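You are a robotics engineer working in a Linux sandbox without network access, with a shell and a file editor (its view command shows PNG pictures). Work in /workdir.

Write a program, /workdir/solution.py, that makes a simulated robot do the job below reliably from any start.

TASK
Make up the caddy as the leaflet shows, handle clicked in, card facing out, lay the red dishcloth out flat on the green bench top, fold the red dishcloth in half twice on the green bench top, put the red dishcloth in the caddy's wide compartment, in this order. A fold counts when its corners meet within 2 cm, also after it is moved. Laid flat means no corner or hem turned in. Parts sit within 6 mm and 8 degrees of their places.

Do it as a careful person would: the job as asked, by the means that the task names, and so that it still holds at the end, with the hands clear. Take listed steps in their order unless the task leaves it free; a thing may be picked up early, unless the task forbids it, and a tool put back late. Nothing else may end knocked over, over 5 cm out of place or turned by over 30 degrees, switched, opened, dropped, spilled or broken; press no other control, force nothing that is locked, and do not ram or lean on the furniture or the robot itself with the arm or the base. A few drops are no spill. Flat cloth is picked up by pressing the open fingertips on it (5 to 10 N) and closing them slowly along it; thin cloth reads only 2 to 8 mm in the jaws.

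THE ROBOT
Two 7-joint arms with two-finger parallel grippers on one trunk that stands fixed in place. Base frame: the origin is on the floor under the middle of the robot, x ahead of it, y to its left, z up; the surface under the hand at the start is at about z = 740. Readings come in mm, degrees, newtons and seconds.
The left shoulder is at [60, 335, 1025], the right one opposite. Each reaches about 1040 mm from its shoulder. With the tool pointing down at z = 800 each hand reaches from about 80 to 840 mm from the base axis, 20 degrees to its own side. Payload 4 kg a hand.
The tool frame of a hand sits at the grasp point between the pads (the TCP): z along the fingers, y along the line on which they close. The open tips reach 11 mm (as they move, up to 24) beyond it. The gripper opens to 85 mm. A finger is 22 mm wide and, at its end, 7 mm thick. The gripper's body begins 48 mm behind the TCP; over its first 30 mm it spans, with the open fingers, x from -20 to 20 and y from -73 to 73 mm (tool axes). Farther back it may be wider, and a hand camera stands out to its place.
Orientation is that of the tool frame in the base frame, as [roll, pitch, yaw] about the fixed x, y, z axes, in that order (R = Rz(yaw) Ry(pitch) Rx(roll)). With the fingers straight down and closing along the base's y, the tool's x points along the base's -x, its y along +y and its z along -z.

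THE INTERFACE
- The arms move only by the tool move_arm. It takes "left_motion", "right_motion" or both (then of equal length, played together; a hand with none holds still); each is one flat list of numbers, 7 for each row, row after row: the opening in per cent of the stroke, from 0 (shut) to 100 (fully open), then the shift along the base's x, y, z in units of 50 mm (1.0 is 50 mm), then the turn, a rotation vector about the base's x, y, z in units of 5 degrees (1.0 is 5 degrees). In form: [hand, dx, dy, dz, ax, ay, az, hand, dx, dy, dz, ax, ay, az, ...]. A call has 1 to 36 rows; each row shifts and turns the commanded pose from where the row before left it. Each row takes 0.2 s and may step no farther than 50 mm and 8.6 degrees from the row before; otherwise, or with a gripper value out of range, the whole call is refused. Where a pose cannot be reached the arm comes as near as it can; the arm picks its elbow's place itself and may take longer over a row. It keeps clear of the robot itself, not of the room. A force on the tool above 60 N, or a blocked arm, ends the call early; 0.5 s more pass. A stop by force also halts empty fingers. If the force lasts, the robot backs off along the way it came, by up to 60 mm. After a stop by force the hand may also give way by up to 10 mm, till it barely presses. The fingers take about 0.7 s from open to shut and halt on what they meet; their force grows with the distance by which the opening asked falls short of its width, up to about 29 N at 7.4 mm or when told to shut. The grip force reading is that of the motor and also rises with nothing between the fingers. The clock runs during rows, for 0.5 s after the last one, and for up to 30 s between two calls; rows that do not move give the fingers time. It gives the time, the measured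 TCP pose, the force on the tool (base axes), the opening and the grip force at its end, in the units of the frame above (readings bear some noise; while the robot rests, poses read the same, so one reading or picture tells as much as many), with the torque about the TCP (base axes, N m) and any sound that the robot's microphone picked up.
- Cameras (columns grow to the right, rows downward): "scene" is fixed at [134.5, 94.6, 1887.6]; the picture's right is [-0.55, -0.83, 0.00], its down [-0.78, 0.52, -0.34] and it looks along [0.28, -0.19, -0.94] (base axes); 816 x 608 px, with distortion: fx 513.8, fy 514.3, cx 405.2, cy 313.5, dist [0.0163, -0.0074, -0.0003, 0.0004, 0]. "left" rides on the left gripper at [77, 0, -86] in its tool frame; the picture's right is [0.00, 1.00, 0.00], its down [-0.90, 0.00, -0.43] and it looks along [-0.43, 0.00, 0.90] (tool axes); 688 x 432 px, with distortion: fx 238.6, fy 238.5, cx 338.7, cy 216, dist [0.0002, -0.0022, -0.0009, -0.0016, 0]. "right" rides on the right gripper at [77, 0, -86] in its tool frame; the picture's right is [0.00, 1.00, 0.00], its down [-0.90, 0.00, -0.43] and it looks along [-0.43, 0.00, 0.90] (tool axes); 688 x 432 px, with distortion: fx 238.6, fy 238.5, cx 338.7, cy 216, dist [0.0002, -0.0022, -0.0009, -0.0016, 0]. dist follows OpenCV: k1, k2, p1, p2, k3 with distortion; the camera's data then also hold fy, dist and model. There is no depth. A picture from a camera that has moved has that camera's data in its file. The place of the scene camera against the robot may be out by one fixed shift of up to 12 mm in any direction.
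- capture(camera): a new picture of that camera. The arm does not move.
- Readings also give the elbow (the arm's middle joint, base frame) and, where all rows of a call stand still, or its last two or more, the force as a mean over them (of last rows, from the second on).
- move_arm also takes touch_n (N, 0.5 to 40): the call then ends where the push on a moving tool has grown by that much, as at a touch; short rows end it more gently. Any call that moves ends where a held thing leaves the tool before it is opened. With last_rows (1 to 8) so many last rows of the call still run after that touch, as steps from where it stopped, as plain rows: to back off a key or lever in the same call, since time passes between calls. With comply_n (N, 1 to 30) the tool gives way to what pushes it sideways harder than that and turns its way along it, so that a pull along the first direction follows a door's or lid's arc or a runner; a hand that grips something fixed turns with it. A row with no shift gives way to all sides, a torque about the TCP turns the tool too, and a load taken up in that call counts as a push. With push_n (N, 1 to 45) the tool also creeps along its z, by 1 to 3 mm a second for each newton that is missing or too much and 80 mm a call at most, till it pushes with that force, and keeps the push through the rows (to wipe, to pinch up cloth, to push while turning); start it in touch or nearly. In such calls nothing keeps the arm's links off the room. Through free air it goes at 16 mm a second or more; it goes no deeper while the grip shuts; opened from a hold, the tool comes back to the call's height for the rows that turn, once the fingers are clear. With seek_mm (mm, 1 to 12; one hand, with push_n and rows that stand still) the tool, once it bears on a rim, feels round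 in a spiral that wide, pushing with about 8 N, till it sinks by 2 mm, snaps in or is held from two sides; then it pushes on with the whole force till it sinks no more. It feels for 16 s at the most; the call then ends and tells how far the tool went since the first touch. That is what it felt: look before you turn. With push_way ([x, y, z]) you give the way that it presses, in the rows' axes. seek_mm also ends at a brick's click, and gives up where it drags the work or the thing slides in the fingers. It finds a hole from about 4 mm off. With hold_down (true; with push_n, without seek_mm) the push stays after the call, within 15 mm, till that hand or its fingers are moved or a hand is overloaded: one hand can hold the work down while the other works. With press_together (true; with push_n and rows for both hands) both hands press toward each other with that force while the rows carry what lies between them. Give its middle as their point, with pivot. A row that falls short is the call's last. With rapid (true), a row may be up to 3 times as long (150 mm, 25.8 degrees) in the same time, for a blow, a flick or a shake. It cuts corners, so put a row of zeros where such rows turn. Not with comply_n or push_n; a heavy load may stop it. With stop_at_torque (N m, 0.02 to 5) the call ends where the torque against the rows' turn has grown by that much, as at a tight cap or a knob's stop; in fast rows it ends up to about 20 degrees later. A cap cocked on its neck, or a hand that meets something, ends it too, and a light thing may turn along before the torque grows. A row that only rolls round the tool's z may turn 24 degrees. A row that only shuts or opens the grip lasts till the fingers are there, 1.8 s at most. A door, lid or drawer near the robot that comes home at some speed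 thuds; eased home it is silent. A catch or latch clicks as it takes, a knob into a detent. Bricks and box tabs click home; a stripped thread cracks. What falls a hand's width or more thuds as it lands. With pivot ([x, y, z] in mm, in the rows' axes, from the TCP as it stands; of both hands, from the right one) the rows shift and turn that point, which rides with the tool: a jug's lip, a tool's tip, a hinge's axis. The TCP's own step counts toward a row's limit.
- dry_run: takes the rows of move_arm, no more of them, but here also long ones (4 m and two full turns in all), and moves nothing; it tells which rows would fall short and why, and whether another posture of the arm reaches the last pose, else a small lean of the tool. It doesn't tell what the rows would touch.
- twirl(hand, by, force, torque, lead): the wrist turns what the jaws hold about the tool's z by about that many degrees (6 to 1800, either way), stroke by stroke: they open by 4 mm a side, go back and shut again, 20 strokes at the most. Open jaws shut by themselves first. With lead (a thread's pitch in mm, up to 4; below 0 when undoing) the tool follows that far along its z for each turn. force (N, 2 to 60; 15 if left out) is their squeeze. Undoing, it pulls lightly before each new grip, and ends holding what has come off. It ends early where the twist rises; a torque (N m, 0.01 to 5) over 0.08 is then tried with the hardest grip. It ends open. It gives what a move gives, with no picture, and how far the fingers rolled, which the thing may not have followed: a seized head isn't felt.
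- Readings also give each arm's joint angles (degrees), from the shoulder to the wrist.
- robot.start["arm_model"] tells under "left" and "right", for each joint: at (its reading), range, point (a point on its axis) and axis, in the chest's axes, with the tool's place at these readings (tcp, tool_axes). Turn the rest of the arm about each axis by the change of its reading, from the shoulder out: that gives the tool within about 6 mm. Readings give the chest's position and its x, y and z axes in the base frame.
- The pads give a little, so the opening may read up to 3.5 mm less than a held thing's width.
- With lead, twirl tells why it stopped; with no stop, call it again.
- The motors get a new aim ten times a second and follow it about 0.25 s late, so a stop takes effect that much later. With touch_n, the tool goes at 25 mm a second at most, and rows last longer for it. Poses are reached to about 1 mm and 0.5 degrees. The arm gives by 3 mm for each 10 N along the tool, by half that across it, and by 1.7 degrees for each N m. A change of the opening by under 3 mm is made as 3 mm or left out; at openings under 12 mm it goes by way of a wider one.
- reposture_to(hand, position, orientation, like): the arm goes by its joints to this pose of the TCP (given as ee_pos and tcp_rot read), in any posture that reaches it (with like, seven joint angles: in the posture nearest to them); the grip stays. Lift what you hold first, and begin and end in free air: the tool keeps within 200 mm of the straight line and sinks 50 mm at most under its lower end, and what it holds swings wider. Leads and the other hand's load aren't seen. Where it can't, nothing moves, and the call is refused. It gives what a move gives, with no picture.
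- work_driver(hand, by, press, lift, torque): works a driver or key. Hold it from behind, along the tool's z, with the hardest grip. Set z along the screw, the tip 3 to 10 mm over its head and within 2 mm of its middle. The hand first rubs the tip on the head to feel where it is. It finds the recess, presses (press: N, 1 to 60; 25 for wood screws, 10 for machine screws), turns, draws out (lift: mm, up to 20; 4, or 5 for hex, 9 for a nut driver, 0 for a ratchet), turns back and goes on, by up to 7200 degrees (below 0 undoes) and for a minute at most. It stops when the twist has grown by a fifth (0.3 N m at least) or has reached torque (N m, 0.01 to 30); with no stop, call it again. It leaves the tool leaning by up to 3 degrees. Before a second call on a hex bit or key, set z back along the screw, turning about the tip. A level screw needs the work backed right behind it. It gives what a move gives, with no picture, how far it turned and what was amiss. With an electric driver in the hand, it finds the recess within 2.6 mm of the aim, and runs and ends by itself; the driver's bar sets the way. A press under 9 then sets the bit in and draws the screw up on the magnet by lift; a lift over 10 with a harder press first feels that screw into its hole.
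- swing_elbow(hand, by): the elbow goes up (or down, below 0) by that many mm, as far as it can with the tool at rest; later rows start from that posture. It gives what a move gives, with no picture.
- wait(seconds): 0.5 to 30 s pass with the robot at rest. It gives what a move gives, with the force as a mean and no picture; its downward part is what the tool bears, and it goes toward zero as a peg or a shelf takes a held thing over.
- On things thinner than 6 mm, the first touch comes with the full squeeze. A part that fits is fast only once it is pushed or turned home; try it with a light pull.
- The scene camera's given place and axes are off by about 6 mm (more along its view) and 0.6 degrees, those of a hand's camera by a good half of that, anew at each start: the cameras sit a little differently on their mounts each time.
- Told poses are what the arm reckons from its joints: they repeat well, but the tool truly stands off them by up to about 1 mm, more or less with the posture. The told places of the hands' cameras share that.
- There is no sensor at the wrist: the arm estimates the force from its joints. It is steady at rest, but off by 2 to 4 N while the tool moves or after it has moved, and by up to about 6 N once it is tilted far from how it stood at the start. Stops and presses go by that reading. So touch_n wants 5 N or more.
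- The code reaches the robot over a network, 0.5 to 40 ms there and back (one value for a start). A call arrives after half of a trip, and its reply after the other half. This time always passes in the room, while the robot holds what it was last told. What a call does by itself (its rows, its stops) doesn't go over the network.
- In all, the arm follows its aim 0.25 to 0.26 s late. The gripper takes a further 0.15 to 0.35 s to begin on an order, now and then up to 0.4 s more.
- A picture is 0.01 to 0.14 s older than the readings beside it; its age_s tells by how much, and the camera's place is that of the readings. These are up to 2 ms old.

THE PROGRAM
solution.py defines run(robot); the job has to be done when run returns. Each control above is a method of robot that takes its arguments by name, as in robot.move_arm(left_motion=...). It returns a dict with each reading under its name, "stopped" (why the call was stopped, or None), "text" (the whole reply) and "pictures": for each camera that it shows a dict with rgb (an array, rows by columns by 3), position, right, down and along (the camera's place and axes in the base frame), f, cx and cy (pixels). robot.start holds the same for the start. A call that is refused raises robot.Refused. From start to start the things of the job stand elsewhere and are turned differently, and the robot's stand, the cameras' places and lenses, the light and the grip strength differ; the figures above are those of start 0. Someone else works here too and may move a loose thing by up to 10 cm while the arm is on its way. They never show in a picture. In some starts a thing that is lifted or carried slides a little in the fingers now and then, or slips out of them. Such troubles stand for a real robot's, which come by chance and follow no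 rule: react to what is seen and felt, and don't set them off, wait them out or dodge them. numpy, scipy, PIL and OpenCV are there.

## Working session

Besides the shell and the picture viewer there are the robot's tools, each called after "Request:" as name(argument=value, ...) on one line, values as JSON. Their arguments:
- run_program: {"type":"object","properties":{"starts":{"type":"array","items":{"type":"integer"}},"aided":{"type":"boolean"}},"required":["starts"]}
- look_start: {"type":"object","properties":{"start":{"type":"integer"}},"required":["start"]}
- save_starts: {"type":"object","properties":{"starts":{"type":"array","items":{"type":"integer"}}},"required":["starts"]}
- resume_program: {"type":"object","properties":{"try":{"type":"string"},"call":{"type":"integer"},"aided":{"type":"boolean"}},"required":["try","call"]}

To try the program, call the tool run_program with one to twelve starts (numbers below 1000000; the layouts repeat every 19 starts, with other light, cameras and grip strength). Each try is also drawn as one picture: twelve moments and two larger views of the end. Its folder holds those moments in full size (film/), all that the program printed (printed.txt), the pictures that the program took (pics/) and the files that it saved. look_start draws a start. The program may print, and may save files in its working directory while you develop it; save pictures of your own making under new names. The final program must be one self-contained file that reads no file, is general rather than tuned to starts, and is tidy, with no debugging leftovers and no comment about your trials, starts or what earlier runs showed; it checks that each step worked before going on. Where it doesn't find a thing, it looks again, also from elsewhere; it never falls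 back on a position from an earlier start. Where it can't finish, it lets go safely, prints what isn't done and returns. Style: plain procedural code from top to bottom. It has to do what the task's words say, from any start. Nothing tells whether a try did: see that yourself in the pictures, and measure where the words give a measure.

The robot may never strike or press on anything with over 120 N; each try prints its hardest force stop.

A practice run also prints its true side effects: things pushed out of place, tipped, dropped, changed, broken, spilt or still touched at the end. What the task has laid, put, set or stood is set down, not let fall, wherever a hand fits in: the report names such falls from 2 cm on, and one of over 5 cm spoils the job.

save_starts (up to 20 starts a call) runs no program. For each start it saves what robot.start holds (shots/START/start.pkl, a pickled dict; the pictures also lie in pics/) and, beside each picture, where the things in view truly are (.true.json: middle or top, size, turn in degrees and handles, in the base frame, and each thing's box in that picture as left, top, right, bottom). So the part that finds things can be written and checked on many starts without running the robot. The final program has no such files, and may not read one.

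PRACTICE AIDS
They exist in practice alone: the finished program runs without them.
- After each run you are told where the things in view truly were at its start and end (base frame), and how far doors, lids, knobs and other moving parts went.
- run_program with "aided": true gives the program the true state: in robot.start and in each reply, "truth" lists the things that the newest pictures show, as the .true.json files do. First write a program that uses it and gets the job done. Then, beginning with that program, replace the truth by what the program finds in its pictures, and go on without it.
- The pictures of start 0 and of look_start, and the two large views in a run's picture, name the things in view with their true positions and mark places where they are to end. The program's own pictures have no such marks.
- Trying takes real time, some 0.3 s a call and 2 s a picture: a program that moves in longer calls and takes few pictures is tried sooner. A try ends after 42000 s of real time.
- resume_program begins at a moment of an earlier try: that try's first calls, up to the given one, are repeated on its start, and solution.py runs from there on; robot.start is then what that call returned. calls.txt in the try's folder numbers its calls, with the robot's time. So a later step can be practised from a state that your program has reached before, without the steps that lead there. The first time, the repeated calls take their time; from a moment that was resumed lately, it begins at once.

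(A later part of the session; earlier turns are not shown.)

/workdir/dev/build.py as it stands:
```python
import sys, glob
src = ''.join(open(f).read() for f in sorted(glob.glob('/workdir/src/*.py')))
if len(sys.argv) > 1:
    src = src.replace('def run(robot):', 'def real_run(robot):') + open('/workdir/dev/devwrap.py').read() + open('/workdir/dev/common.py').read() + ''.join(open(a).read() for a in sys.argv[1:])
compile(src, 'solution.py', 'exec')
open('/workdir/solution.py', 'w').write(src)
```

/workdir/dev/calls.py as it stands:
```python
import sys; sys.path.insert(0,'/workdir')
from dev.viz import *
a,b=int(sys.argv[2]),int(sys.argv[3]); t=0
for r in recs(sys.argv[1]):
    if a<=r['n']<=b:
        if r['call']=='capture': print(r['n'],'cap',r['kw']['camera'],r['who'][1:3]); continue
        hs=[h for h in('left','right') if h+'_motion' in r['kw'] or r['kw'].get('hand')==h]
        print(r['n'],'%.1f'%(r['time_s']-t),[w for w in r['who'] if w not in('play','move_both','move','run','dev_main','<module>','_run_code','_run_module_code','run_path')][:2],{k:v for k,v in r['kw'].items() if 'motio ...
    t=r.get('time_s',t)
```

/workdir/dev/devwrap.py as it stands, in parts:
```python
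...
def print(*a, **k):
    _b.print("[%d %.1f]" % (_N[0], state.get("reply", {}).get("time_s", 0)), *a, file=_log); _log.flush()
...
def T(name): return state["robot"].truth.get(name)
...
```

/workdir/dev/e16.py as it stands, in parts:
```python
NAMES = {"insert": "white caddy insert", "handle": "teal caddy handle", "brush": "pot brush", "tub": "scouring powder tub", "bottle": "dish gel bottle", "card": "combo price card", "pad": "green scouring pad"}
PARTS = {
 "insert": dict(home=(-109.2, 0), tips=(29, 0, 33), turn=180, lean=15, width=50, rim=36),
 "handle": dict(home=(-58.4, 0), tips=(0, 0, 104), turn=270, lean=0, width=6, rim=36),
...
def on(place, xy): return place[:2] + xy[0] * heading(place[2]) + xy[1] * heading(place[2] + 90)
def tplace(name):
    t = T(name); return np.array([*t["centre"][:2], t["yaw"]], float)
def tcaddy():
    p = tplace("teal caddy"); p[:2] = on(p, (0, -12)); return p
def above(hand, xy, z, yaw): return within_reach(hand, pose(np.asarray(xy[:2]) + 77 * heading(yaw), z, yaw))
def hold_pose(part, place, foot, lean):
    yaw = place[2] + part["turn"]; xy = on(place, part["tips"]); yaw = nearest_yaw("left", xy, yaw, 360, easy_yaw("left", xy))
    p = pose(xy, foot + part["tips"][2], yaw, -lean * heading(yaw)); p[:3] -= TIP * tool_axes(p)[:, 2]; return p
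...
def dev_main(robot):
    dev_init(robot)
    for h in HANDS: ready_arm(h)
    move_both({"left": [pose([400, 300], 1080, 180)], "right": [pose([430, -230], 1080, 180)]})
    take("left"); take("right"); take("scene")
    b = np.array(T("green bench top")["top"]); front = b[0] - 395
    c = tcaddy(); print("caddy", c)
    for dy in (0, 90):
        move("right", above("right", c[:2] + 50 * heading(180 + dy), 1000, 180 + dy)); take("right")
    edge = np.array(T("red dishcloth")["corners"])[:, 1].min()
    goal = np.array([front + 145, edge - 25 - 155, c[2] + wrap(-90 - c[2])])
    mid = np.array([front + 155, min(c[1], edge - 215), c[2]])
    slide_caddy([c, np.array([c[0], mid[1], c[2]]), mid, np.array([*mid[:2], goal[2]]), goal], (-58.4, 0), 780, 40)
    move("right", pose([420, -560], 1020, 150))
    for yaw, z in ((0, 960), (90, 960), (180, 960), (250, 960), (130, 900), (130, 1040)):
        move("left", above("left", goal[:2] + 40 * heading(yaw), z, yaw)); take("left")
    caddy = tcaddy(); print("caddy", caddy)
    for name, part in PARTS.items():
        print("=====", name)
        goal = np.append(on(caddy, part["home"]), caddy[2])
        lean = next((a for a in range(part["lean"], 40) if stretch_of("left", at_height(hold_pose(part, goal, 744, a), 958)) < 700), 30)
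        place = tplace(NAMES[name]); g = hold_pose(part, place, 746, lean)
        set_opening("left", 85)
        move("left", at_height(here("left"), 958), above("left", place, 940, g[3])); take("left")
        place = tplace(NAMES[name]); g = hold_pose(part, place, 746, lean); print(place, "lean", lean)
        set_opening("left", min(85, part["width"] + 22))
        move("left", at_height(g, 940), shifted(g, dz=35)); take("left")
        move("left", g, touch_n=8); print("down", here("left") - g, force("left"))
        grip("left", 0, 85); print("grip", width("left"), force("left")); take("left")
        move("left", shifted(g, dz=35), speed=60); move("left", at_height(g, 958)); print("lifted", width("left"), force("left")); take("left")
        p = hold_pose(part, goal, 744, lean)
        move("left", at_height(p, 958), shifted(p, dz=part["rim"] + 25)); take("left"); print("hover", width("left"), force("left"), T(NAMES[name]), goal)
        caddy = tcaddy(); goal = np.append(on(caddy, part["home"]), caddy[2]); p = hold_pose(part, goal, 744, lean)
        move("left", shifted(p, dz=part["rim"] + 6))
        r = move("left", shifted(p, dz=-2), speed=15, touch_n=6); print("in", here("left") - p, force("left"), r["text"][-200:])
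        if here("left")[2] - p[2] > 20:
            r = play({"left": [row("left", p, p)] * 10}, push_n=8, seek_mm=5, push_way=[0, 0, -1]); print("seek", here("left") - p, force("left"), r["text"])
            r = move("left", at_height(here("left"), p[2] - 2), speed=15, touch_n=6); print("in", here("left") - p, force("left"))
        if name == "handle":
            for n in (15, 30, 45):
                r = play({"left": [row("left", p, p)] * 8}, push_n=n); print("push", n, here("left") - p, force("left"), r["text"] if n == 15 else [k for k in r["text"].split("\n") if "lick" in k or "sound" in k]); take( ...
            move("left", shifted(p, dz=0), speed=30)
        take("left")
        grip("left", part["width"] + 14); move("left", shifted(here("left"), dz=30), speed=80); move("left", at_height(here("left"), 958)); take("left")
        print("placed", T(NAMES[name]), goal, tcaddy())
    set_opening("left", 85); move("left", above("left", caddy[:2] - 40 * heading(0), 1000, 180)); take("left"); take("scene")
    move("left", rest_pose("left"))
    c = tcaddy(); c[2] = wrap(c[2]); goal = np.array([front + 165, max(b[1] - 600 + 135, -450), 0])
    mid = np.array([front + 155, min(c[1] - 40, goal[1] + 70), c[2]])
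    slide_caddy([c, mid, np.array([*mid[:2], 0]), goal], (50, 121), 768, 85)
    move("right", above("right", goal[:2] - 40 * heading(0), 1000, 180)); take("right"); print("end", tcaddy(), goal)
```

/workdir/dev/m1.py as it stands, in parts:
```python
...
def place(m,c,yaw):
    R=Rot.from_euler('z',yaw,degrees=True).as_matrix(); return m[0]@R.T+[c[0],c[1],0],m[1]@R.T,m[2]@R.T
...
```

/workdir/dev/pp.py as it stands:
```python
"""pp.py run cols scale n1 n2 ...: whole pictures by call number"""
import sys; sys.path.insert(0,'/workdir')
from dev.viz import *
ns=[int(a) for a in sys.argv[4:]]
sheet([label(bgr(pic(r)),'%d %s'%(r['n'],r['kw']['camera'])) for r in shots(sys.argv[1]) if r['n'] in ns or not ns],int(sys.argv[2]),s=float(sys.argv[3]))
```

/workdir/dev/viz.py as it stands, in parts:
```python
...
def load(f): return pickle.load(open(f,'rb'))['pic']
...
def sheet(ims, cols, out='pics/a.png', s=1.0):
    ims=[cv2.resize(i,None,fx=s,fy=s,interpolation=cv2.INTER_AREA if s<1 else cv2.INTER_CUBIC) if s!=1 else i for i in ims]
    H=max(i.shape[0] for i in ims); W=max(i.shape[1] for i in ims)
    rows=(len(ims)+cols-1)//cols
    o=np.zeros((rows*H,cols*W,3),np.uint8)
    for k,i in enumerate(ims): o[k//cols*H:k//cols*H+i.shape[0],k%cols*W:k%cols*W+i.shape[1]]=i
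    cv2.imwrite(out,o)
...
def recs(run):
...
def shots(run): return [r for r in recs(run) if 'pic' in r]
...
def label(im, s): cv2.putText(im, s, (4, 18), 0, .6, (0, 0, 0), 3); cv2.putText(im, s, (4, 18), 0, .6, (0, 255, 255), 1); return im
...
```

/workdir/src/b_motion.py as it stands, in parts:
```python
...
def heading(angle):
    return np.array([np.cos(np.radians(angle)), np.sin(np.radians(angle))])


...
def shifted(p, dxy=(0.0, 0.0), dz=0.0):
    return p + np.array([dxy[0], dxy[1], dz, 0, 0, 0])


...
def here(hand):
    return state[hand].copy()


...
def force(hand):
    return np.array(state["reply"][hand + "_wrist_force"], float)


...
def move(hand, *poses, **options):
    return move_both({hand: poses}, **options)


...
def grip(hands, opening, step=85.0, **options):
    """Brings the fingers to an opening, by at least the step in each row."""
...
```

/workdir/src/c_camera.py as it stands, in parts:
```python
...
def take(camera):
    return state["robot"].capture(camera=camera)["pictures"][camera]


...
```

View /workdir/pics/a.png

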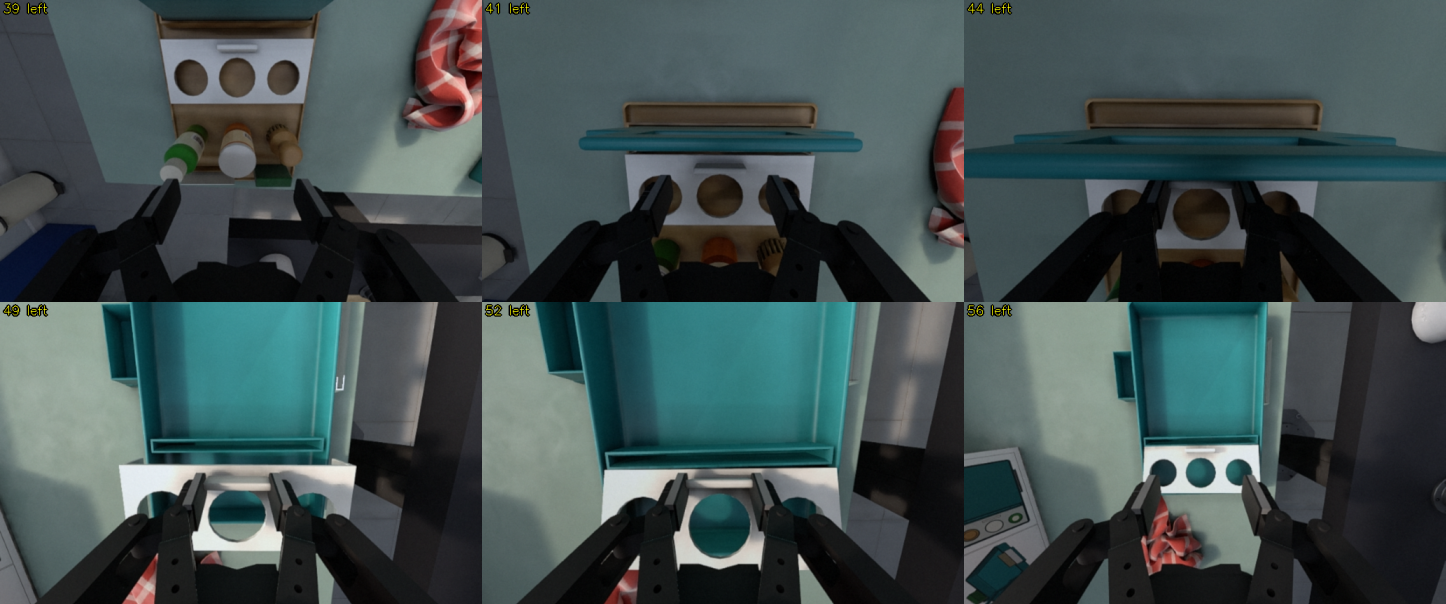

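```bash
cd /workdir && python - <<'E'
from dev.viz import *
for s in (8,3):
  for r in shots(f'runs/021_start{s}'):
    if r['n'] in (37,44,46,49,52,56): print(s,r['n'],[(t['centre'],t['yaw'],t['tilt']) for n in('teal caddy','white caddy insert') for t in [tr(r,n)] if t],(tr(r,"caddy's wide compartment") or {}).get('top'))
S={r['n']:r for r in shots('runs/021_start8')}; S3={r['n']:r for r in shots('runs/021_start3')}
sheet([bgr(pic(S[n]))[120:340,140:560] for n in (46,49,52)]+[bgr(pic(S3[n]))[120:340,140:560] for n in (46,49,52)],3,s=1.2)
E
```

```text
8 37 [([482.0, -178.0, 760.0], -90.0, 0), ([537.0, 458.0, 771.0], 3.0, 0)] [471.0, -228.0, 744.0]
8 44 [([482.0, -178.0, 760.0], -90.0, 0), ([538.0, 459.0, 771.0], 3.0, 0)] [471.0, -228.0, 744.0]
8 49 [([482.0, -178.0, 760.0], -90.0, 0), ([470.0, -70.0, 828.0], -90.0, 0)] [471.0, -228.0, 744.0]
8 52 [([483.0, -171.0, 760.0], -89.0, 0), ([470.0, -65.0, 791.0], -90.0, 17)] [473.0, -221.0, 744.0]
8 56 [([483.0, -171.0, 760.0], -89.0, 0), ([471.0, -66.0, 787.0], -90.0, 19)] [473.0, -221.0, 744.0]
3 37 [([384.0, -214.0, 761.0], -90.0, 0), ([450.0, 404.0, 771.0], 3.0, 0)] [373.0, -264.0, 744.0]
3 44 [([384.0, -214.0, 761.0], -90.0, 0), ([450.0, 404.0, 771.0], 3.0, 0)] [373.0, -264.0, 744.0]
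3 49 [([384.0, -214.0, 761.0], -90.0, 0), ([372.0, -105.0, 831.0], -90.0, 1)] [373.0, -264.0, 744.0]
3 52 [([384.0, -214.0, 761.0], -90.0, 0), ([372.0, -106.0, 770.0], -90.0, 0)] [373.0, -264.0, 744.0]
3 56 [([384.0, -214.0, 760.0], -90.0, 0), ([372.0, -106.0, 770.0], -90.0, 0)] [373.0, -264.0, 744.0]Traceback (most recent call last):
  File "<stdin>", line 6, in <module>
KeyError: 46
```

View /workdir/pics/a.png

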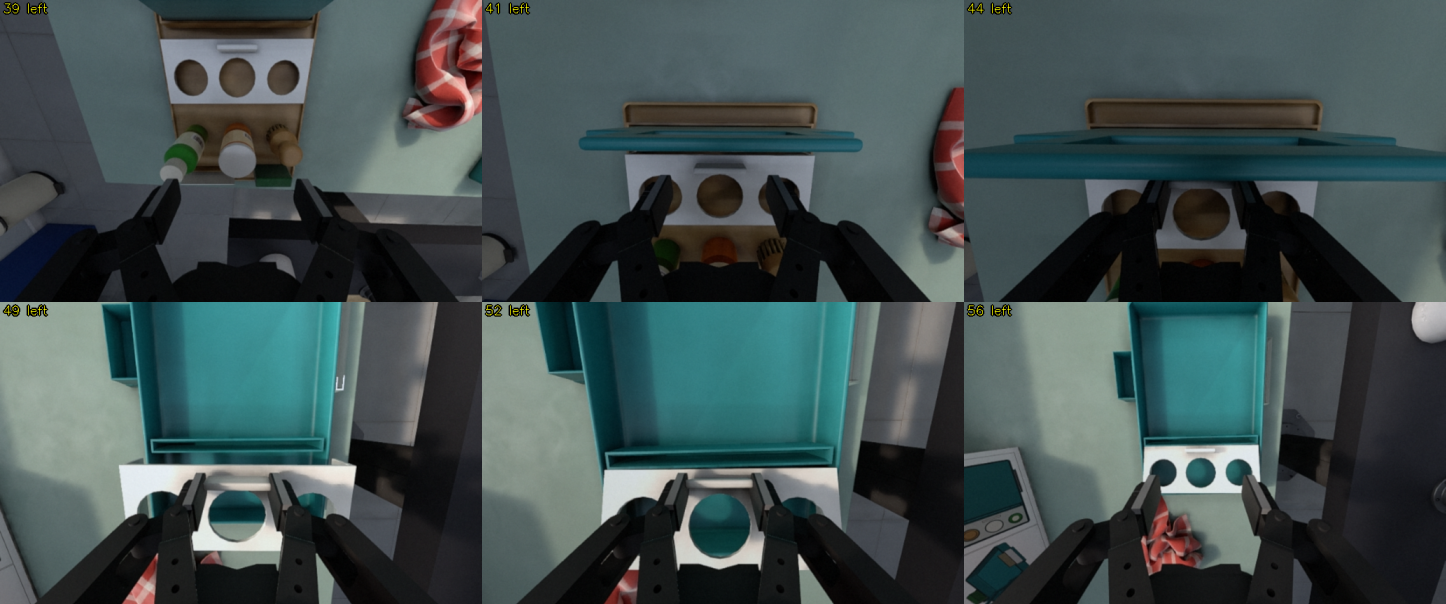

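```bash
cd /workdir && python - <<'E'
from dev.viz import *
R={r['n']:r for r in recs('runs/021_start3')}
for n in (77,79,80): print(n,np.round(R[n]['kw']['left_motion'],2),[l for l in R[n]['text'].split('\n') if not l.startswith(('right','chest'))])
E
python dev/calls.py runs/021_start12 75 80; python dev/calls.py runs/021_start18 75 80;python dev/calls.py runs/021_start8 75 80
```

```text
77 [ 0.   -0.01  0.08  0.    0.09  0.04  0.01  0.   -0.01  0.08  0.    0.09
  0.04  0.01] ['time_s: 120.7', 'left_ee_pos: [373.0, -162.7, 871.6]', 'left_tcp_rot: [179.0, -0.4, -0.1]', 'left_wrist_force: [-1.9, -9.9, 40.6]', 'left_moment: [0.13, 0.0, 0.25]', 'left_width: 6.1', 'left_grasp_force: 38.5', 'left_joint angles: [59.7, 44.9, 4.7, 72.0, -4.1, 62.2, -54.4]', 'left_elbow: [214.9, 76.0, 1322.2]', "left joints allow a turn about the tool's z of: [270.0, -150.0]"]
79 [23.53  0.    0.    0.    0.    0.    0.  ] ['time_s: 123.2', 'left_ee_pos: [373.0, -162.5, 872.0]', 'left_tcp_rot: [179.7, -0.4, 0.0]', 'left_wrist_force: [0.7, -1.2, -0.1]', 'left_mean force: [0.69, -1.3, -0.12]', 'left_moment: [0.26, 0.06, 0.0]', 'left_width: 19.9', 'left_grasp_force: 0.0', 'left_joint angles: [60.1, 45.2, 5.0, 71.1, -3.7, 63.3, -54.9]', 'left_elbow: [214.0, 72.9, 1320.9]', "left joints allow a turn about the tool's z of: [260.0, -150.0]"]
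80 [23.53  0.    0.    0.3   0.    0.    0.   23.53  0.    0.    0.3   0.
  0.    0.  ] ['time_s: 124.1', 'left_ee_pos: [370.4, -147.6, 868.9]', 'left_tcp_rot: [-179.1, 0.6, 0.0]', 'left_wrist_force: [-0.6, -1.0, 0.2]', 'left_moment: [0.02, -0.12, -0.09]', 'left_width: 19.9', 'left_grasp_force: 0.4', 'left_joint angles: [59.4, 44.7, 4.9, 72.8, -3.7, 63.7, -54.2]', 'left_elbow: [215.0, 78.0, 1323.0]', "left joints allow a turn about the tool's z of: [270.0, -150.0]"]
75 2.1 ['_run_module_as_main'] {'push_n': 45} l n8 [372.0, -60.5, 871.9] w5.6 F[-5.8, 10.0, 44.6] j 
76 cap left ['dev_main', 'run']
77 0.8 [] {} l n1 [372.0, -60.5, 871.9] w5.6 F[-2.3, 5.7, 41.2] j 
78 cap left ['dev_main', 'run']
79 2.2 ['grip', '_run_module_as_main'] {} l n1 [371.7, -60.0, 871.8] w20.1 F[1.0, 0.2, 2.3] j 
80 0.9 [] {} l n2 [370.1, -57.5, 878.5] w20.1 F[1.3, 0.8, -0.4] j 
75 2.2 ['_run_module_as_main'] {'push_n': 45} l n8 [370.2, -232.0, 870.8] w5.9 F[-5.8, 12.9, 43.6] j 
76 cap left ['dev_main', 'run']
77 0.7 [] {} l n1 [370.3, -232.0, 870.7] w5.9 F[-3.5, 5.4, 40.2] j 
78 cap left ['dev_main', 'run']
79 1.8 ['grip', '_run_module_as_main'] {} l n1 [370.5, -232.0, 870.5] w20.0 F[-0.3, 1.0, -0.6] j 
80 0.9 [] {} l n2 [366.7, -225.7, 866.9] w20.0 F[0.2, 1.7, -0.9] j 
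75 2.1 ['_run_module_as_main'] {'push_n': 45} l n8 [473.8, -116.0, 852.5] w6.1 F[-3.2, 4.4, 40.7] j 
76 cap left ['dev_main', 'run']
77 1.4 [] {} l n4 [469.3, -112.3, 852.4] w5.5 F[4.2, -2.8, 10.5] j 
```

```bash
cd /workdir
python - <<'E'
s=open('dev/e16.py').read()
a=s.index('        if name == "handle":'); b=s.index('        take("left")\n        grip("left", part["width"] + 14)')
s=s[:a]+'''        if name == "handle":
            for n in (12, 22, 32):
                if "snap" in r["text"]: break
                r = move("left", shifted(here("left"), dz=-10), speed=10, touch_n=n); print("push", n, here("left") - p, force("left"), "snap" in r["text"])
        if name in ("insert", "tub"):
            q = shifted(p, dz=3); move("left", q, speed=30, touch_n=30)
            for d in ((7, 0), (-7, 0), (0, 7), (0, -7)):
                move("left", shifted(q, np.array(d) * (1 if name == "insert" else .7)), speed=15, touch_n=30); take("left"); c = tcaddy(); t = T(NAMES[name]); w = T("caddy's wide compartment")["top"]
                print("probe", d, np.array(t["centre"][:2]) - w[:2], t["tilt"], t["yaw"], c[2], force("left"))
            move("left", shifted(q, (-2, -2)), shifted(q, (-2, -2), -3), speed=15, touch_n=30)
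'''+s[b:]
s=s.replace('p[:2] = on(p, (0, -12))','p[:2] = on(p, (0, -11.3))').replace('home=(-109.2, 0)','home=(-108.2, 0)').replace('-115.2','-114.2').replace(', r["text"][-200:])',', "snap" in r["text"])').replace('force("left"), r["text"])','force("left"), r["text"][-200:])')
s=s.replace('''goal = np.append(on(caddy, part["home"]), caddy[2]); p = hold_pose(part, goal, 744, lean)
''','''goal = np.append(on(caddy, part["home"]), caddy[2])
        if name in ("brush", "tub", "bottle"): goal[:2] = on(tplace(NAMES["insert"]), (-6, part["home"][1]))
        p = hold_pose(part, goal, 744, lean)
''')
s=s.replace('above("left", place, 940, g[3])','above("left", place[:2] + (70 * heading(place[2] + 90) if name == "card" else 0), 940, g[3])')
s=s.replace('''T(NAMES[name]), goal''','''[T(NAMES[name])[k] for k in ("centre", "yaw", "tilt", "foot_top_z")], goal''')
open('dev/e16.py','w').write(s)
E
python dev/build.py dev/e16.py && python dev/mock.py 10 2 2>&1 | tail -2
```

```text
[213 210.8] end [ 513.7 -181.4  -88. ] [ 440. -400.    0.]
sim time 210.79999999999978
```

Request:
run_program(starts=[8,10,13,18], aided=true)

```text
start 8: the program ran to its end; ended at 276 s after 211 calls; force stops 0; side effects: none; picture: runs/022_start8/film.png
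truly, at the start (base frame, mm): teal caddy middle [556.0, -203.0, 760.0], turned -19.0 degrees; white caddy insert middle [537.0, 458.0, 771.0], turned 3.0 degrees; dish gel bottle middle [434.0, 524.0, 810.0], turned -87.0 degrees; scouring powder tub middle [437.0, 452.0, 796.0], turned -87.0 degrees; pot brush middle [441.0, 381.0, 790.0], turned -87.0 degrees; combo price card middle [368.0, 499.0, 773.0], turned -87.0 degrees; green scouring pad middle [373.0, 387.0, 771.0], turned -87.0 degrees; teal caddy handle middle [602.0, 461.0, 811.0], turned 3.0 degrees; red dishcloth middle [555.0, 116.0, 757.0], its own corners [[515.0, 171.0, 741.0], [501.0, 42.0, 747.0], [553.0, 1.0, 741.0], [657.0, 165.0, 741.0]], 31% lying open; green bench top top [720.0, 115.0, 740.0], turned 90.0 degrees; caddy's wide compartment top [600.0, -230.0, 744.0], turned -19.0 degrees; caddy parts tray middle [487.0, 455.0, 755.0], turned -87.0 degrees
truly, at the end (base frame, mm): teal caddy middle [488.0, -339.0, 760.0], turned 0.0 degrees; white caddy insert middle [382.0, -352.0, 769.0], turned 0.0 degrees; dish gel bottle middle [374.0, -416.0, 808.0], turned 0.0 degrees; scouring powder tub middle [376.0, -352.0, 794.0], turned 1.0 degrees; pot brush middle [374.0, -287.0, 788.0], turned -1.0 degrees; combo price card middle [538.0, -459.0, 779.0], turned 0.0 degrees; green scouring pad middle [539.0, -230.0, 777.0], turned -1.0 degrees; teal caddy handle middle [430.0, -350.0, 809.0], turned 0.0 degrees; red dishcloth middle [555.0, 116.0, 757.0], its own corners [[515.0, 171.0, 741.0], [501.0, 42.0, 747.0], [553.0, 1.0, 741.0], [657.0, 165.0, 741.0]], 31% lying open; caddy's wide compartment top [538.0, -350.0, 744.0], turned 0.0 degrees; caddy parts tray middle [489.0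, 455.0, 755.0], turned -87.0 degrees

start 10: the program ran to its end; ended at 289 s after 213 calls; force stops 0; side effects: none; picture: runs/022_start10/film.png
truly, at the start (base frame, mm): teal caddy middle [525.0, -181.0, 760.0], turned -88.0 degrees; white caddy insert middle [493.0, 390.0, 771.0], turned -6.0 degrees; dish gel bottle middle [401.0, 473.0, 810.0], turned -96.0 degrees; scouring powder tub middle [393.0, 401.0, 796.0], turned -96.0 degrees; pot brush middle [385.0, 329.0, 790.0], turned -96.0 degrees; combo price card middle [332.0, 458.0, 773.0], turned -96.0 degrees; green scouring pad middle [319.0, 347.0, 771.0], turned -96.0 degrees; teal caddy handle middle [557.0, 384.0, 811.0], turned -6.0 degrees; red dishcloth middle [491.0, 35.0, 760.0], its own corners [[448.0, 84.0, 741.0], [418.0, -29.0, 769.0], [491.0, -79.0, 772.0], [585.0, 81.0, 741.0]], 30% lying open; green bench top top [670.0, 65.0, 740.0], turned 90.0 degrees; caddy's wide compartment top [515.0, -232.0, 744.0], turned -88.0 degrees; caddy parts tray middle [443.0, 396.0, 755.0], turned -96.0 degrees; caddy leaflet middle [845.0, 15.0, 873.0], turned -92.0 degrees; yellow t-shirt middle [798.0, 459.0, 772.0], its own corners (two of the hem, then the upper outer ends) [[719.0, 455.0, 741.0], [791.0, 463.0, 741.0], [847.0, 361.0, 741.0], [743.0, 536.0, 741.0]], the middle of its top edge [882.0, 436.0, 745.0], 20% lying open
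truly, at the end (base frame, mm): teal caddy middle [439.0, -388.0, 760.0], turned 0.0 degrees; white caddy insert middle [332.0, -401.0, 769.0], turned 1.0 degrees; dish gel bottle middle [327.0, -466.0, 808.0], turned 0.0 degrees; scouring powder tub middle [325.0, -403.0, 794.0], turned 1.0 degrees; pot brush middle [323.0, -336.0, 788.0], turned -6.0 degrees; combo price card middle [488.0, -508.0, 779.0], turned 0.0 degrees; green scouring pad middle [488.0, -279.0, 777.0], turned 0.0 degrees; teal caddy handle middle [381.0, -400.0, 809.0], turned 0.0 degrees; red dishcloth middle [486.0, 18.0, 755.0], its own corners [[457.0, 74.0, 741.0], [402.0, -47.0, 744.0], [497.0, -124.0, 741.0], [589.0, 72.0, 741.0]], 37% lying open; green bench top top [670.0, 65.0, 740.0], turned 90.0 degrees; caddy's wide compartment top [489.0, -399.0, 744.0], turned 0.0 degrees; caddy parts tray middle [443.0, 396.0, 755.0], turned -96.0 degrees; yellow t-shirt middle [798.0, 459.0, 772.0], its own corners (two of the hem, then the upper outer ends) [[719.0, 455.0, 741.0], [791.0, 463.0, 741.0], [847.0, 361.0, 741.0], [743.0, 536.0, 741.0]], the middle of its top edge [882.0, 436.0, 745.0], 20% lying open

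start 13: the program ran to its end; ended at 278 s after 211 calls; force stops 0; side effects: none; picture: runs/022_start13/film.png
truly, at the start (base frame, mm): teal caddy middle [419.0, -128.0, 760.0], turned -13.0 degrees; white caddy insert middle [460.0, 405.0, 771.0], turned 3.0 degrees; dish gel bottle middle [357.0, 473.0, 810.0], turned -87.0 degrees; scouring powder tub middle [360.0, 401.0, 796.0], turned -87.0 degrees; pot brush middle [363.0, 329.0, 790.0], turned -87.0 degrees; combo price card middle [291.0, 447.0, 773.0], turned -87.0 degrees; green scouring pad middle [295.0, 336.0, 771.0], turned -87.0 degrees; teal caddy handle middle [525.0, 408.0, 811.0], turned 3.0 degrees; red dishcloth middle [513.0, 39.0, 761.0], its own corners [[477.0, 107.0, 741.0], [423.0, -9.0, 767.0], [518.0, -74.0, 799.0], [606.0, 53.0, 741.0]], 30% lying open; green bench top top [620.0, 65.0, 740.0], turned 90.0 degrees; caddy's wide compartment top [465.0, -151.0, 744.0], turned -13.0 degrees; caddy parts tray middle [410.0, 403.0, 755.0], turned -87.0 degrees
truly, at the end (base frame, mm): teal caddy middle [390.0, -388.0, 760.0], turned 0.0 degrees; white caddy insert middle [283.0, -402.0, 769.0], turned 0.0 degrees; dish gel bottle middle [276.0, -468.0, 808.0], turned 0.0 degrees; scouring powder tub middle [277.0, -402.0, 794.0], turned 0.0 degrees; pot brush middle [275.0, -337.0, 788.0], turned 1.0 degrees; combo price card middle [439.0, -509.0, 779.0], turned 0.0 degrees; green scouring pad middle [439.0, -279.0, 777.0], turned 0.0 degrees; teal caddy handle middle [332.0, -400.0, 809.0], turned 0.0 degrees; red dishcloth middle [515.0, 36.0, 757.0], its own corners [[477.0, 107.0, 741.0], [421.0, -28.0, 742.0], [520.0, -87.0, 741.0], [607.0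, 54.0, 741.0]], 34% lying open; green bench top top [620.0, 65.0, 740.0], turned 90.0 degrees; caddy's wide compartment top [440.0, -400.0, 744.0], turned 0.0 degrees; caddy parts tray middle [410.0, 403.0, 755.0], turned -87.0 degrees; yellow t-shirt middle [748.0, 460.0, 772.0], its own corners (two of the hem, then the upper outer ends) [[669.0, 455.0, 741.0], [741.0, 463.0, 741.0], [797.0, 361.0, 741.0], [693.0, 537.0, 741.0]], the middle of its top edge [832.0, 437.0, 745.0], 20% lying open; caddy leaflet middle [785.0, 110.0, 873.0], turned -77.0 degrees

start 18: the program ran to its end; ended at 248 s after 177 calls; force stops 0; side effects: none; picture: runs/022_start18/film.png
truly, at the start (base frame, mm): teal caddy middle [441.0, -238.0, 760.0], turned -124.0 degrees; white caddy insert middle [454.0, 391.0, 771.0], turned -1.0 degrees; dish gel bottle middle [355.0, 465.0, 810.0], turned -91.0 degrees; scouring powder tub middle [354.0, 393.0, 796.0], turned -91.0 degrees; pot brush middle [352.0, 321.0, 790.0], turned -91.0 degrees; combo price card middle [287.0, 445.0, 773.0], turned -91.0 degrees; green scouring pad middle [284.0, 333.0, 771.0], turned -91.0 degrees; teal caddy handle middle [519.0, 390.0, 811.0], turned -1.0 degrees; red dishcloth middle [473.0, 18.0, 755.0], its own corners [[418.0, 80.0, 741.0], [413.0, -44.0, 778.0], [559.0, -108.0, 741.0], [544.0, 72.0, 741.0]], 38% lying open; green bench top top [620.0, 65.0, 740.0], turned 90.0 degrees; caddy's wide compartment top [404.0, -273.0, 744.0], turned -124.0 degrees; caddy parts tray middle [404.0, 392.0, 755.0], turned -91.0 degrees; caddy leaflet middle [777.0, 26.0, 873.0], turned -85.0 degrees
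truly, at the end (base frame, mm): teal caddy middle [378.0, -297.0, 760.0], turned -90.0 degrees; white caddy insert middle [367.0, -190.0, 769.0], turned -90.0 degrees; dish gel bottle middle [302.0, -184.0, 808.0], turned -91.0 degrees; scouring powder tub middle [366.0, -184.0, 794.0], turned -93.0 degrees; pot brush middle [432.0, -182.0, 788.0], turned -91.0 degrees; combo price card middle [256.0, -344.0, 792.0], turned -90.0 degrees; green scouring pad middle [286.0, 333.0, 771.0], turned -91.0 degrees; teal caddy handle middle [367.0, -238.0, 809.0], turned -90.0 degrees; red dishcloth middle [473.0, 18.0, 755.0], its own corners [[418.0, 80.0, 741.0], [409.0, -67.0, 758.0], [559.0, -108.0, 741.0], [544.0, 72.0, 741.0]], 39% lying open; green bench top top [620.0, 65.0, 740.0], turned 90.0 degrees; caddy's wide compartment top [366.0, -346.0, 744.0], turned -90.0 degrees; caddy parts tray middle [406.0, 392.0, 755.0], turned -91.0 degrees; trial disinfectant bottle middle [510.0, -855.0, 806.0], turned 40.0 degrees; trial toilet cleaner bottle middle [595.0, -844.0, 815.0], turned -70.0 degrees; trial floor cleaner bottle middle [685.0, -850.0, 813.0], turned 70.0 degrees
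EXC ^^^^^^^^^^^^^^^^^^^^^^^^^^^^^^^^^^^^^
  File "solution.py", line 154, in move
    return move_both({hand: poses}, **options)
  File "solution.py", line 141, in move_both
    raise Trouble(f"the {hand} arm did not get where it was sent")
<run_path>.Trouble: the left arm did not get where it was sent
```

```bash
cd /workdir; for s in 8 10 13 18; do echo "## $s"; grep -h 'probe\|] in \|] push\|seek\|caddy grip\|] grip\|hover' runs/022_start$s/log.txt | cut -c1-150 | sed 's/\[[0-9]* [0-9.]*\] //' | { [ $s = 8 ] && cat || grep 'probe\|^in\|push\|seek'; }; done; grep slide runs/022_start13/log.txt | tail -4 | cut -c1-200; python dev/calls.py runs/022_start18 163 177
```

```text
## 8
caddy grip 15.1 [ 1.6 -0.5  0.4]
grip 49.9 [ 1.9 -0.8  3.3]
hover 49.9 [2.8 0.  1.6] [[469.0, -72.0, 830.0], -90.0, 0, [804.0, 856.0]] [469.7 -70.8 -90. ]
in [ 1.  -0.3 -0.3  0.3  0.1  0. ] [0.3 0.6 5.9] False
probe (7, 0) [  5. 157.] 0 -90.0 -91.0 [ 1.2 -1.6 -0.6]
probe (-7, 0) [ -5. 158.] 0 -90.0 -89.0 [ 1.5  2.  -1.5]
probe (0, 7) [  2. 161.] 0 -90.0 -90.0 [ 0.6  0.  -0.4]
probe (0, -7) [  3. 155.] 0 -90.0 -90.0 [ 0.9  1.1 -0.3]
grip 6.1 [2.5 1.7 0.1]
hover 5.5 [ 2.9 -0.6  0.1] [[470.0, -121.0, 870.0], -90.0, 1, [805.0, 936.0]] [ 469.7 -120.6  -90. ]
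in [0.5 0.  1.  0.1 0.1 0. ] [ 0.6 -0.2  0.3] False
push 12 [0.4 0.  0.  0.  0.  0.2] [ 0.8 -0.3 -1. ] True
grip 31.3 [ 1.6 -0.5  3.1]
hover 31.3 [ 2.9 -0.7 -0.8] [[533.0, -70.0, 844.0], -90.0, 0, [800.0, 888.0]] [531.7 -68.8 -90. ]
in [ 0.5  0.4  0.4  0.1 -0.2  0.2] [0.6 1.9 4.8] False
grip 47.3 [ 1.1 -0.3  0.9]
hover 47.3 [ 2.7  0.3 -2.8] [[468.0, -68.0, 849.0], -90.0, 1, [799.0, 899.0]] [467.7 -68.8 -90. ]
in [-0.4  0.7  0.  -0.2  0.1  0.3] [ 3.6 -0.7 -0.3] False
probe (7, 0) [  4. 168.] 0 -90.0 -90.0 [ 2.7 -1.7 -3.1]
probe (-7, 0) [ -5. 168.] 0 -90.0 -90.0 [ 3.4 -0.4 -2.1]
probe (0, 7) [  1. 169.] 0 -90.0 -91.0 [ 2.3 -2.9 -1.9]
probe (0, -7) [  0. 160.] 0 -90.0 -91.0 [ 2.  -0.7 -3.5]
grip 24.4 [2.  0.5 1.4]
hover 24.4 [ 1.9  0.2 -0.7] [[404.0, -69.0, 863.0], -90.0, 0, [798.0, 927.0]] [403.7 -68.8 -90. ]
in [0.1 0.7 0.3 0.1 0.3 0.1] [4.6 0.9 1.3] False
grip 0.9 [1.8 0.9 0.9]
hover 0.9 [ 2.2 -0.1  2.7] [[360.0, -229.0, 826.0], -91.0, 0, [798.0, 854.0]] [ 359.3 -227.9  -91. ]
in [-0.2  0.2 14.6  0.1  0.1  0.3] [ 2.2 -0.3  2.2] False
grip 20.0 [ 1.9 -0.2  1.6]
hover 20.0 [ 3.  -1.2 -1.7] [[588.0, -232.0, 827.0], -91.0, 1, [801.0, 852.0]] [ 587.8 -231.9  -91. ]
in [ 0.2  0.3 11.5 -0.1 -0.2  0. ] [ 4.2 -0.6  2.3] False
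caddy grip 71.9 [ 2.7 -1.3  0.7]
## 10
in [ 0.   0.1 -0.3 -0.1  0.1  0.1] [-1.3 -0.7  3.7] False
probe (7, 0) [  5. 159.] 0 -90.0 -91.0 [-0.5 -0.5 -2.8]
probe (-7, 0) [ -4. 159.] 0 -90.0 -89.0 [ 0.5 -0.4 -0.8]
probe (0, 7) [  3. 161.] 0 -90.0 -90.0 [-1.1 -2.4 -0.1]
probe (0, -7) [  2. 155.] 0 -90.0 -90.0 [-0.4  0.4 -2.2]
in [-0.4  0.1  0.9 -0.2  0.2 -0.2] [-0.3  0.5  3.8] False
push 12 [-0.1 -0.2  0.  -0.2 -0.  -0.1] [0.1 0.3 0.2] True
in [ 0.2  0.2  0.4  0.3 -0.1 -0. ] [-0.4 -0.7  0.3] False
in [-0.6  1.3  0.   0.1 -0.2  0.1] [ 0.  -0.6 -2.8] False
probe (7, 0) [  5. 168.] 0 -91.0 -90.0 [-0.3 -0.1 -2.5]
probe (-7, 0) [ -4. 167.] 1 -90.0 -90.0 [-1.5  1.4 -2.6]
probe (0, 7) [  0. 169.] 0 -90.0 -90.0 [-1.2 -3.1 -2. ]
probe (0, -7) [  0. 160.] 0 -90.0 -90.0 [ 0.4 -0.8 -3.2]
in [-0.9  0.3  0.2 -0.1  0.1 -0.1] [0.2 1.3 1.9] False
in [ 0.3  0.6 36.5  0.   0.4  0. ] [-0.2 -0.5  1.4] False
seek [ 0.8  1.6  8.5 -0.2 -0.6  0. ] [-1.6  0.   0.3] 0, 1024.9]
in [ 0.8  1.3  8.5 -0.2 -0.6  0. ] [-0.6  0.7  0.2]
in [ 0.7 -0.6 16.3 -0.3 -0.2 -0.3] [-0.5 -1.2  1.9] False
## 13
in [-0.2 -0.3 -0.5  0.2  0.3  0.2] [1.5 1.4 2.4] False
probe (7, 0) [  4. 157.] 0 -90.0 -91.0 [ 1.3 -2.1 -0.4]
probe (-7, 0) [ -5. 157.] 0 -90.0 -89.0 [ 3.7 -0.2  0.5]
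probe (0, 7) [  3. 161.] 0 -90.0 -90.0 [ 1.3 -0.2 -0.7]
probe (0, -7) [  3. 155.] 0 -90.0 -90.0 [ 2.3  2.5 -0.9]
in [ 0.2 -0.1  2.  -0.3  0.4 -0. ] [1.2 1.2 5.3] False
push 12 [ 0.9  0.1  0.9 -0.4  0.1 -0.2] [ 1.8 -0.5  0.5] True
in [-0.1  0.2 -0.8  0.1  0.  -0.2] [1.6 0.  2.7] False
in [ 0.3  0.4 -0.5 -0.   0.2  0.3] [ 2.7 -0.6 -0.1] False
probe (7, 0) [  5. 164.] 0 -90.0 -90.0 [ 3.3  1.3 -1.5]
probe (-7, 0) [ -4. 165.] 0 -90.0 -90.0 [ 3.8  1.2 -2.3]
probe (0, 7) [  1. 169.] 0 -90.0 -90.0 [ 1.8 -1.1 -2. ]
probe (0, -7) [  1. 161.] 0 -90.0 -90.0 [ 4.5  1.8 -2.4]
in [-1.1 -0.1  0.1 -0.   0.1  0.2] [4.6 1.3 1.6] False
in [-0.3  0.4  7.8  0.  -0.   0.1] [3.3 0.8 1.4] False
in [ 0.8 -0.4  7.4  0.   0.1  0. ] [ 2.3 -0.7 -0.6] False
## 18
in [ 0.2 -1.6  0.1 -0.2  0.   0.1] [-1.4  1.9  2.4] False
probe (7, 0) [  4. 158.] 0 -90.0 -91.0 [-2.1  0.8 -1.4]
probe (-7, 0) [ -4. 158.] 0 -91.0 -89.0 [ 0.3  1.1 -0.7]
probe (0, 7) [  4. 161.] 0 -91.0 -91.0 [-2.1  1.3 -0.8]
probe (0, -7) [  3. 156.] 1 -90.0 -90.0 [-1.7  1.1 -1.5]
in [-0.1 -0.1  0.8  0.4 -0.2 -0.1] [0.  1.7 2.6] False
push 12 [-0.2 -0.4 -0.3  0.2 -0.2 -0.1] [0.4 1.5 0.5] True
in [-0.1  0.8  0.1  0.2  0.  -0.1] [-0.7  1.3  2.6] False
in [0.4 0.  1.4 0.1 0.1 0. ] [-1.   1.3 -0.2] False
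probe (7, 0) [  5. 167.] 0 -94.0 -90.0 [-1.1 -0.8 -2.9]
probe (-7, 0) [ -3. 166.] 0 -94.0 -90.0 [-0.6  0.7 -2.4]
probe (0, 7) [  1. 169.] 1 -94.0 -90.0 [-1.4 -1.1 -3.1]
probe (0, -7) [  1. 160.] 0 -94.0 -90.0 [-0.7  0.9 -2.2]
in [-0.3  0.1 -0.4 -0.2  0.   0.2] [-0.1  0.4  1.5] False
in [ 0.4 -0.7 35.1  0.4  0.1 -0.1] [-0.5  0.8  2.2] False
seek [-3.3  2.1 27.6 -0.   0.5 -2.9] [ 0.9 -0.5 -0.6] 1, 1024.8]
in [-3.   2.4 27.6 -0.   0.5 -2.8] [-1.   1.2  0.6]
[201 266.9]    slide [ 380. -330.  -72.] [ 379.3 -329.5  -72. ] 72.0 [ 0.5  2.2 -3. ] [-1.08, 0.17, -0.07]
[203 268.7]    slide [ 380. -330.  -45.] [ 379. -330.  -45.] 72.0 [-1.7  1.1 -2.9] [-0.33, -0.02, -0.03]
[205 270.4]    slide [ 380. -330.  -18.] [ 379.5 -329.7  -18. ] 72.0 [-1.1  1.  -3.4] [0.05, 0.11, -0.21]
[207 272.4]    slide [ 390. -400.    0.] [ 390.  -399.3    0. ] 72.0 [-1.8  1.  -3.5] [-0.05, -0.19, -0.04]
163 cap left ['dev_main', 'run']
164 5.2 [] {} l n21 [258.5, -337.9, 868.5] w0.8 F[-0.4, -0.1, -0.7] j 
165 cap left ['dev_main', 'run']
166 0.9 [] {} l n1 [259.0, -338.5, 850.0] w0.8 F[-0.5, 0.6, -0.8] j 
167 1.4 [] {'touch_n': 6} l n15 [259.6, -338.9, 842.8] w0.8 F[-0.5, 0.8, 2.2] j stopped in row 5 (left hand): the force on the too
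168 12.3 ['_run_module_as_main'] {'push_n': 8, 'seek_mm': 5, 'push_way': [0, 0, -1]} l n10 [255.9, -336.1, 835.3] w0.8 F[0.9, -0.5, -0.6] j stopped in row 10 (left hand): it sank and bears a the left tool went since the first touch: [-4.4, 3.0, -7.3]
169 1.2 [] {'touch_n': 6} l n10 [256.2, -335.8, 835.3] w0.8 F[-1.0, 1.2, 0.6] j stopped in row 3 (left hand): the force on the too
170 cap left ['dev_main', 'run']
171 1.6 ['grip', '_run_module_as_main'] {} l n1 [255.7, -336.6, 835.2] w14.9 F[-0.5, 0.6, -1.0] j 
172 0.9 [] {} l n2 [255.3, -336.6, 865.0] w14.9 F[-1.2, -0.5, 0.2] j 
173 1.9 [] {} l n3 [254.9, -336.6, 957.0] w14.9 F[-0.3, 0.5, -1.5] j 
174 cap left ['dev_main', 'run']
175 4.4 [] {} l n18 [286.9, 410.4, 940.1] w84.8 F[-0.3, -0.1, -0.5] j 
176 cap left ['dev_main', 'run']
177 2.0 [] {} l n7 [287.0, 342.7, 873.2] w42.4 F[-1.0, -0.4, 0.2] j  left hand out of reach, approached as far as the arm can: row 7 (row 7: joint 1, 7 at its end (1 is at the shoulder); short by 36.0 mm and 0.0 degrees)
```

```bash
cd /workdir
python - <<'E'
from dev.viz import *
for s,a,b in ((18,118,177),(13,150,196)):
  for r in recs(f'runs/022_start{s}'):
    if a<=r['n']<=b and 'left_motion' in r['kw'] and len(r['kw']['left_motion'])>28 and 'touch_n' not in r['kw']: print(s,r['n'],np.round(r['left_ee_pos']),np.round(r['left_tcp_rot']),np.round(r['left_joint angles']),np.round(r['left_elbow']))
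import pickle
m=pickle.load(open('shots/0/start.pkl','rb'))['arm_model']['left']; print(m)
E
python - <<'E'
import sys; sys.path.insert(0,'/workdir')
from dev.viz import *
ims=[]
for s in (18,13,10):
    S=shots(f'runs/022_start{s}')
    k=[i for i,r in enumerate(S) if r['kw']['camera']=='left' and (tr(r,'combo price card') or {'centre':[0,1]})['centre'][1]<0]
    for i in k[:3]: ims.append(label(bgr(pic(S[i]))[40:340,130:560].copy(),'%d %d'%(s,S[i]['n'])))
sheet(ims,3,s=1.1)
E
```

```text
18 135 [357. 539. 940.] [180.   0. -91.] [-76.  24. -56. 109.  24.  59. 101.] [  92.  494. 1411.]
18 145 [ 304. -181.  933.] [-180.   -0.  -90.] [ 43.  47. -45.  69.  33.  76.   4.] [ 289.  127. 1314.]
18 154 [362. 520. 939.] [-180.    0.  -91.] [-76.  25. -59. 110.  25.  59.  97.] [  92.  497. 1410.]
18 156 [288. 448. 845.] [-180.   -9.  -91.] [-78.  29. -54. 131.  24.  38.  97.] [  94.  525. 1396.]
18 164 [ 258. -338.  868.] [-180.   -9.  -90.] [ -99.  -58. -149.   50.  -32.   70.   34.] [  99.  -27. 1244.]
18 168 [ 256. -336.  835.] [-180.  -12.  -90.] [ -97.  -58. -148.   58.  -36.   61.   39.] [  86.  -28. 1245.]
18 175 [287. 410. 940.] [-180.   -0.  -91.] [-124.   -4.  -97.  128.   -5.   52.  122.] [  69.  294. 1444.]
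18 177 [287. 343. 873.] [180. -29. -91.] [-176.  -28. -122.  132.  -43.   67.  176.] [ 263.  299. 1392.]
13 154 [356. 526. 940.] [-180.    0.  -87.] [-68.  19. -45. 111.  17.  56. 103.] [ 103.  458. 1423.]
13 156 [289. 448. 845.] [-180.   -1.  -87.] [-61.  20. -40. 135.  23.  31.  90.] [ 123.  456. 1421.]
13 164 [ 259. -294.  870.] [-180.   -1.  -90.] [ -94.  -61. -132.   49.  -41.   82.   39.] [  70.  -41. 1224.]
13 173 [292. 413. 941.] [-180.    0.  -87.] [-96.  16. -88. 127.  19.  54.  84.] [  37.  434. 1432.]
13 175 [294. 345. 839.] [-180.  -22.  -87.] [-76.  38. -65. 137.  24.  32.  81.] [ 113.  581. 1358.]
13 183 [ 487. -284.  862.] [-180.  -22.  -90.] [ 37.  63. -38.  49.  24.  57.  29.] [ 363.  112. 1218.]
13 192 [ 250. -244.  999.] [180.  -0.  -0.] [ 65.  44. -16.  50.  11.  86. -77.] [ 188.   66. 1326.]
13 195 [ 510.  336. 1020.] [180.   0.  -0.] [-4. 21. -4. 85.  1. 74.  0.] [ 210.  346. 1418.]
{'at': [5.2, 34.16, -35.46, 70.74, 19.27, 80.89, 141.13], 'range': [[-175.0, 175.0], [-126.0, 126.0], [-175.0, 175.0], [2.0, 145.0], [-175.0, 175.0], [-117.0, 117.0], [-175.0, 175.0]], 'point': [[60.0, 330.0, -128.4], [60.5, 335.4, 0.0], [178.7, 331.0, 174.1], [292.8, 315.4, 350.2], [449.5, 181.3, 319.2], [530.8, 115.5, 302.4], [530.6, 115.5, 134.9]], 'axis': [[0.0, 0.0, -1.0], [0.0906, 0.9959, 0.0], [0.5592, -0.0509, 0.8275], [0.5519, 0.7677, -0.3257], [0.7685, -0.6198, -0.1589], [0.6278, 0.7784, 0.0001], [-0.0004, 0.0005, -1.0]], 'slides': [False, False, False, False, False, False, False], 'tcp': [530.5, 115.5, -7.1], 'tool_axes': [[-1.0, 0.0003, 0.0004], [0.0003, 1.0, 0.0005], [-0.0004, 0.0005, -1.0]]}
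```

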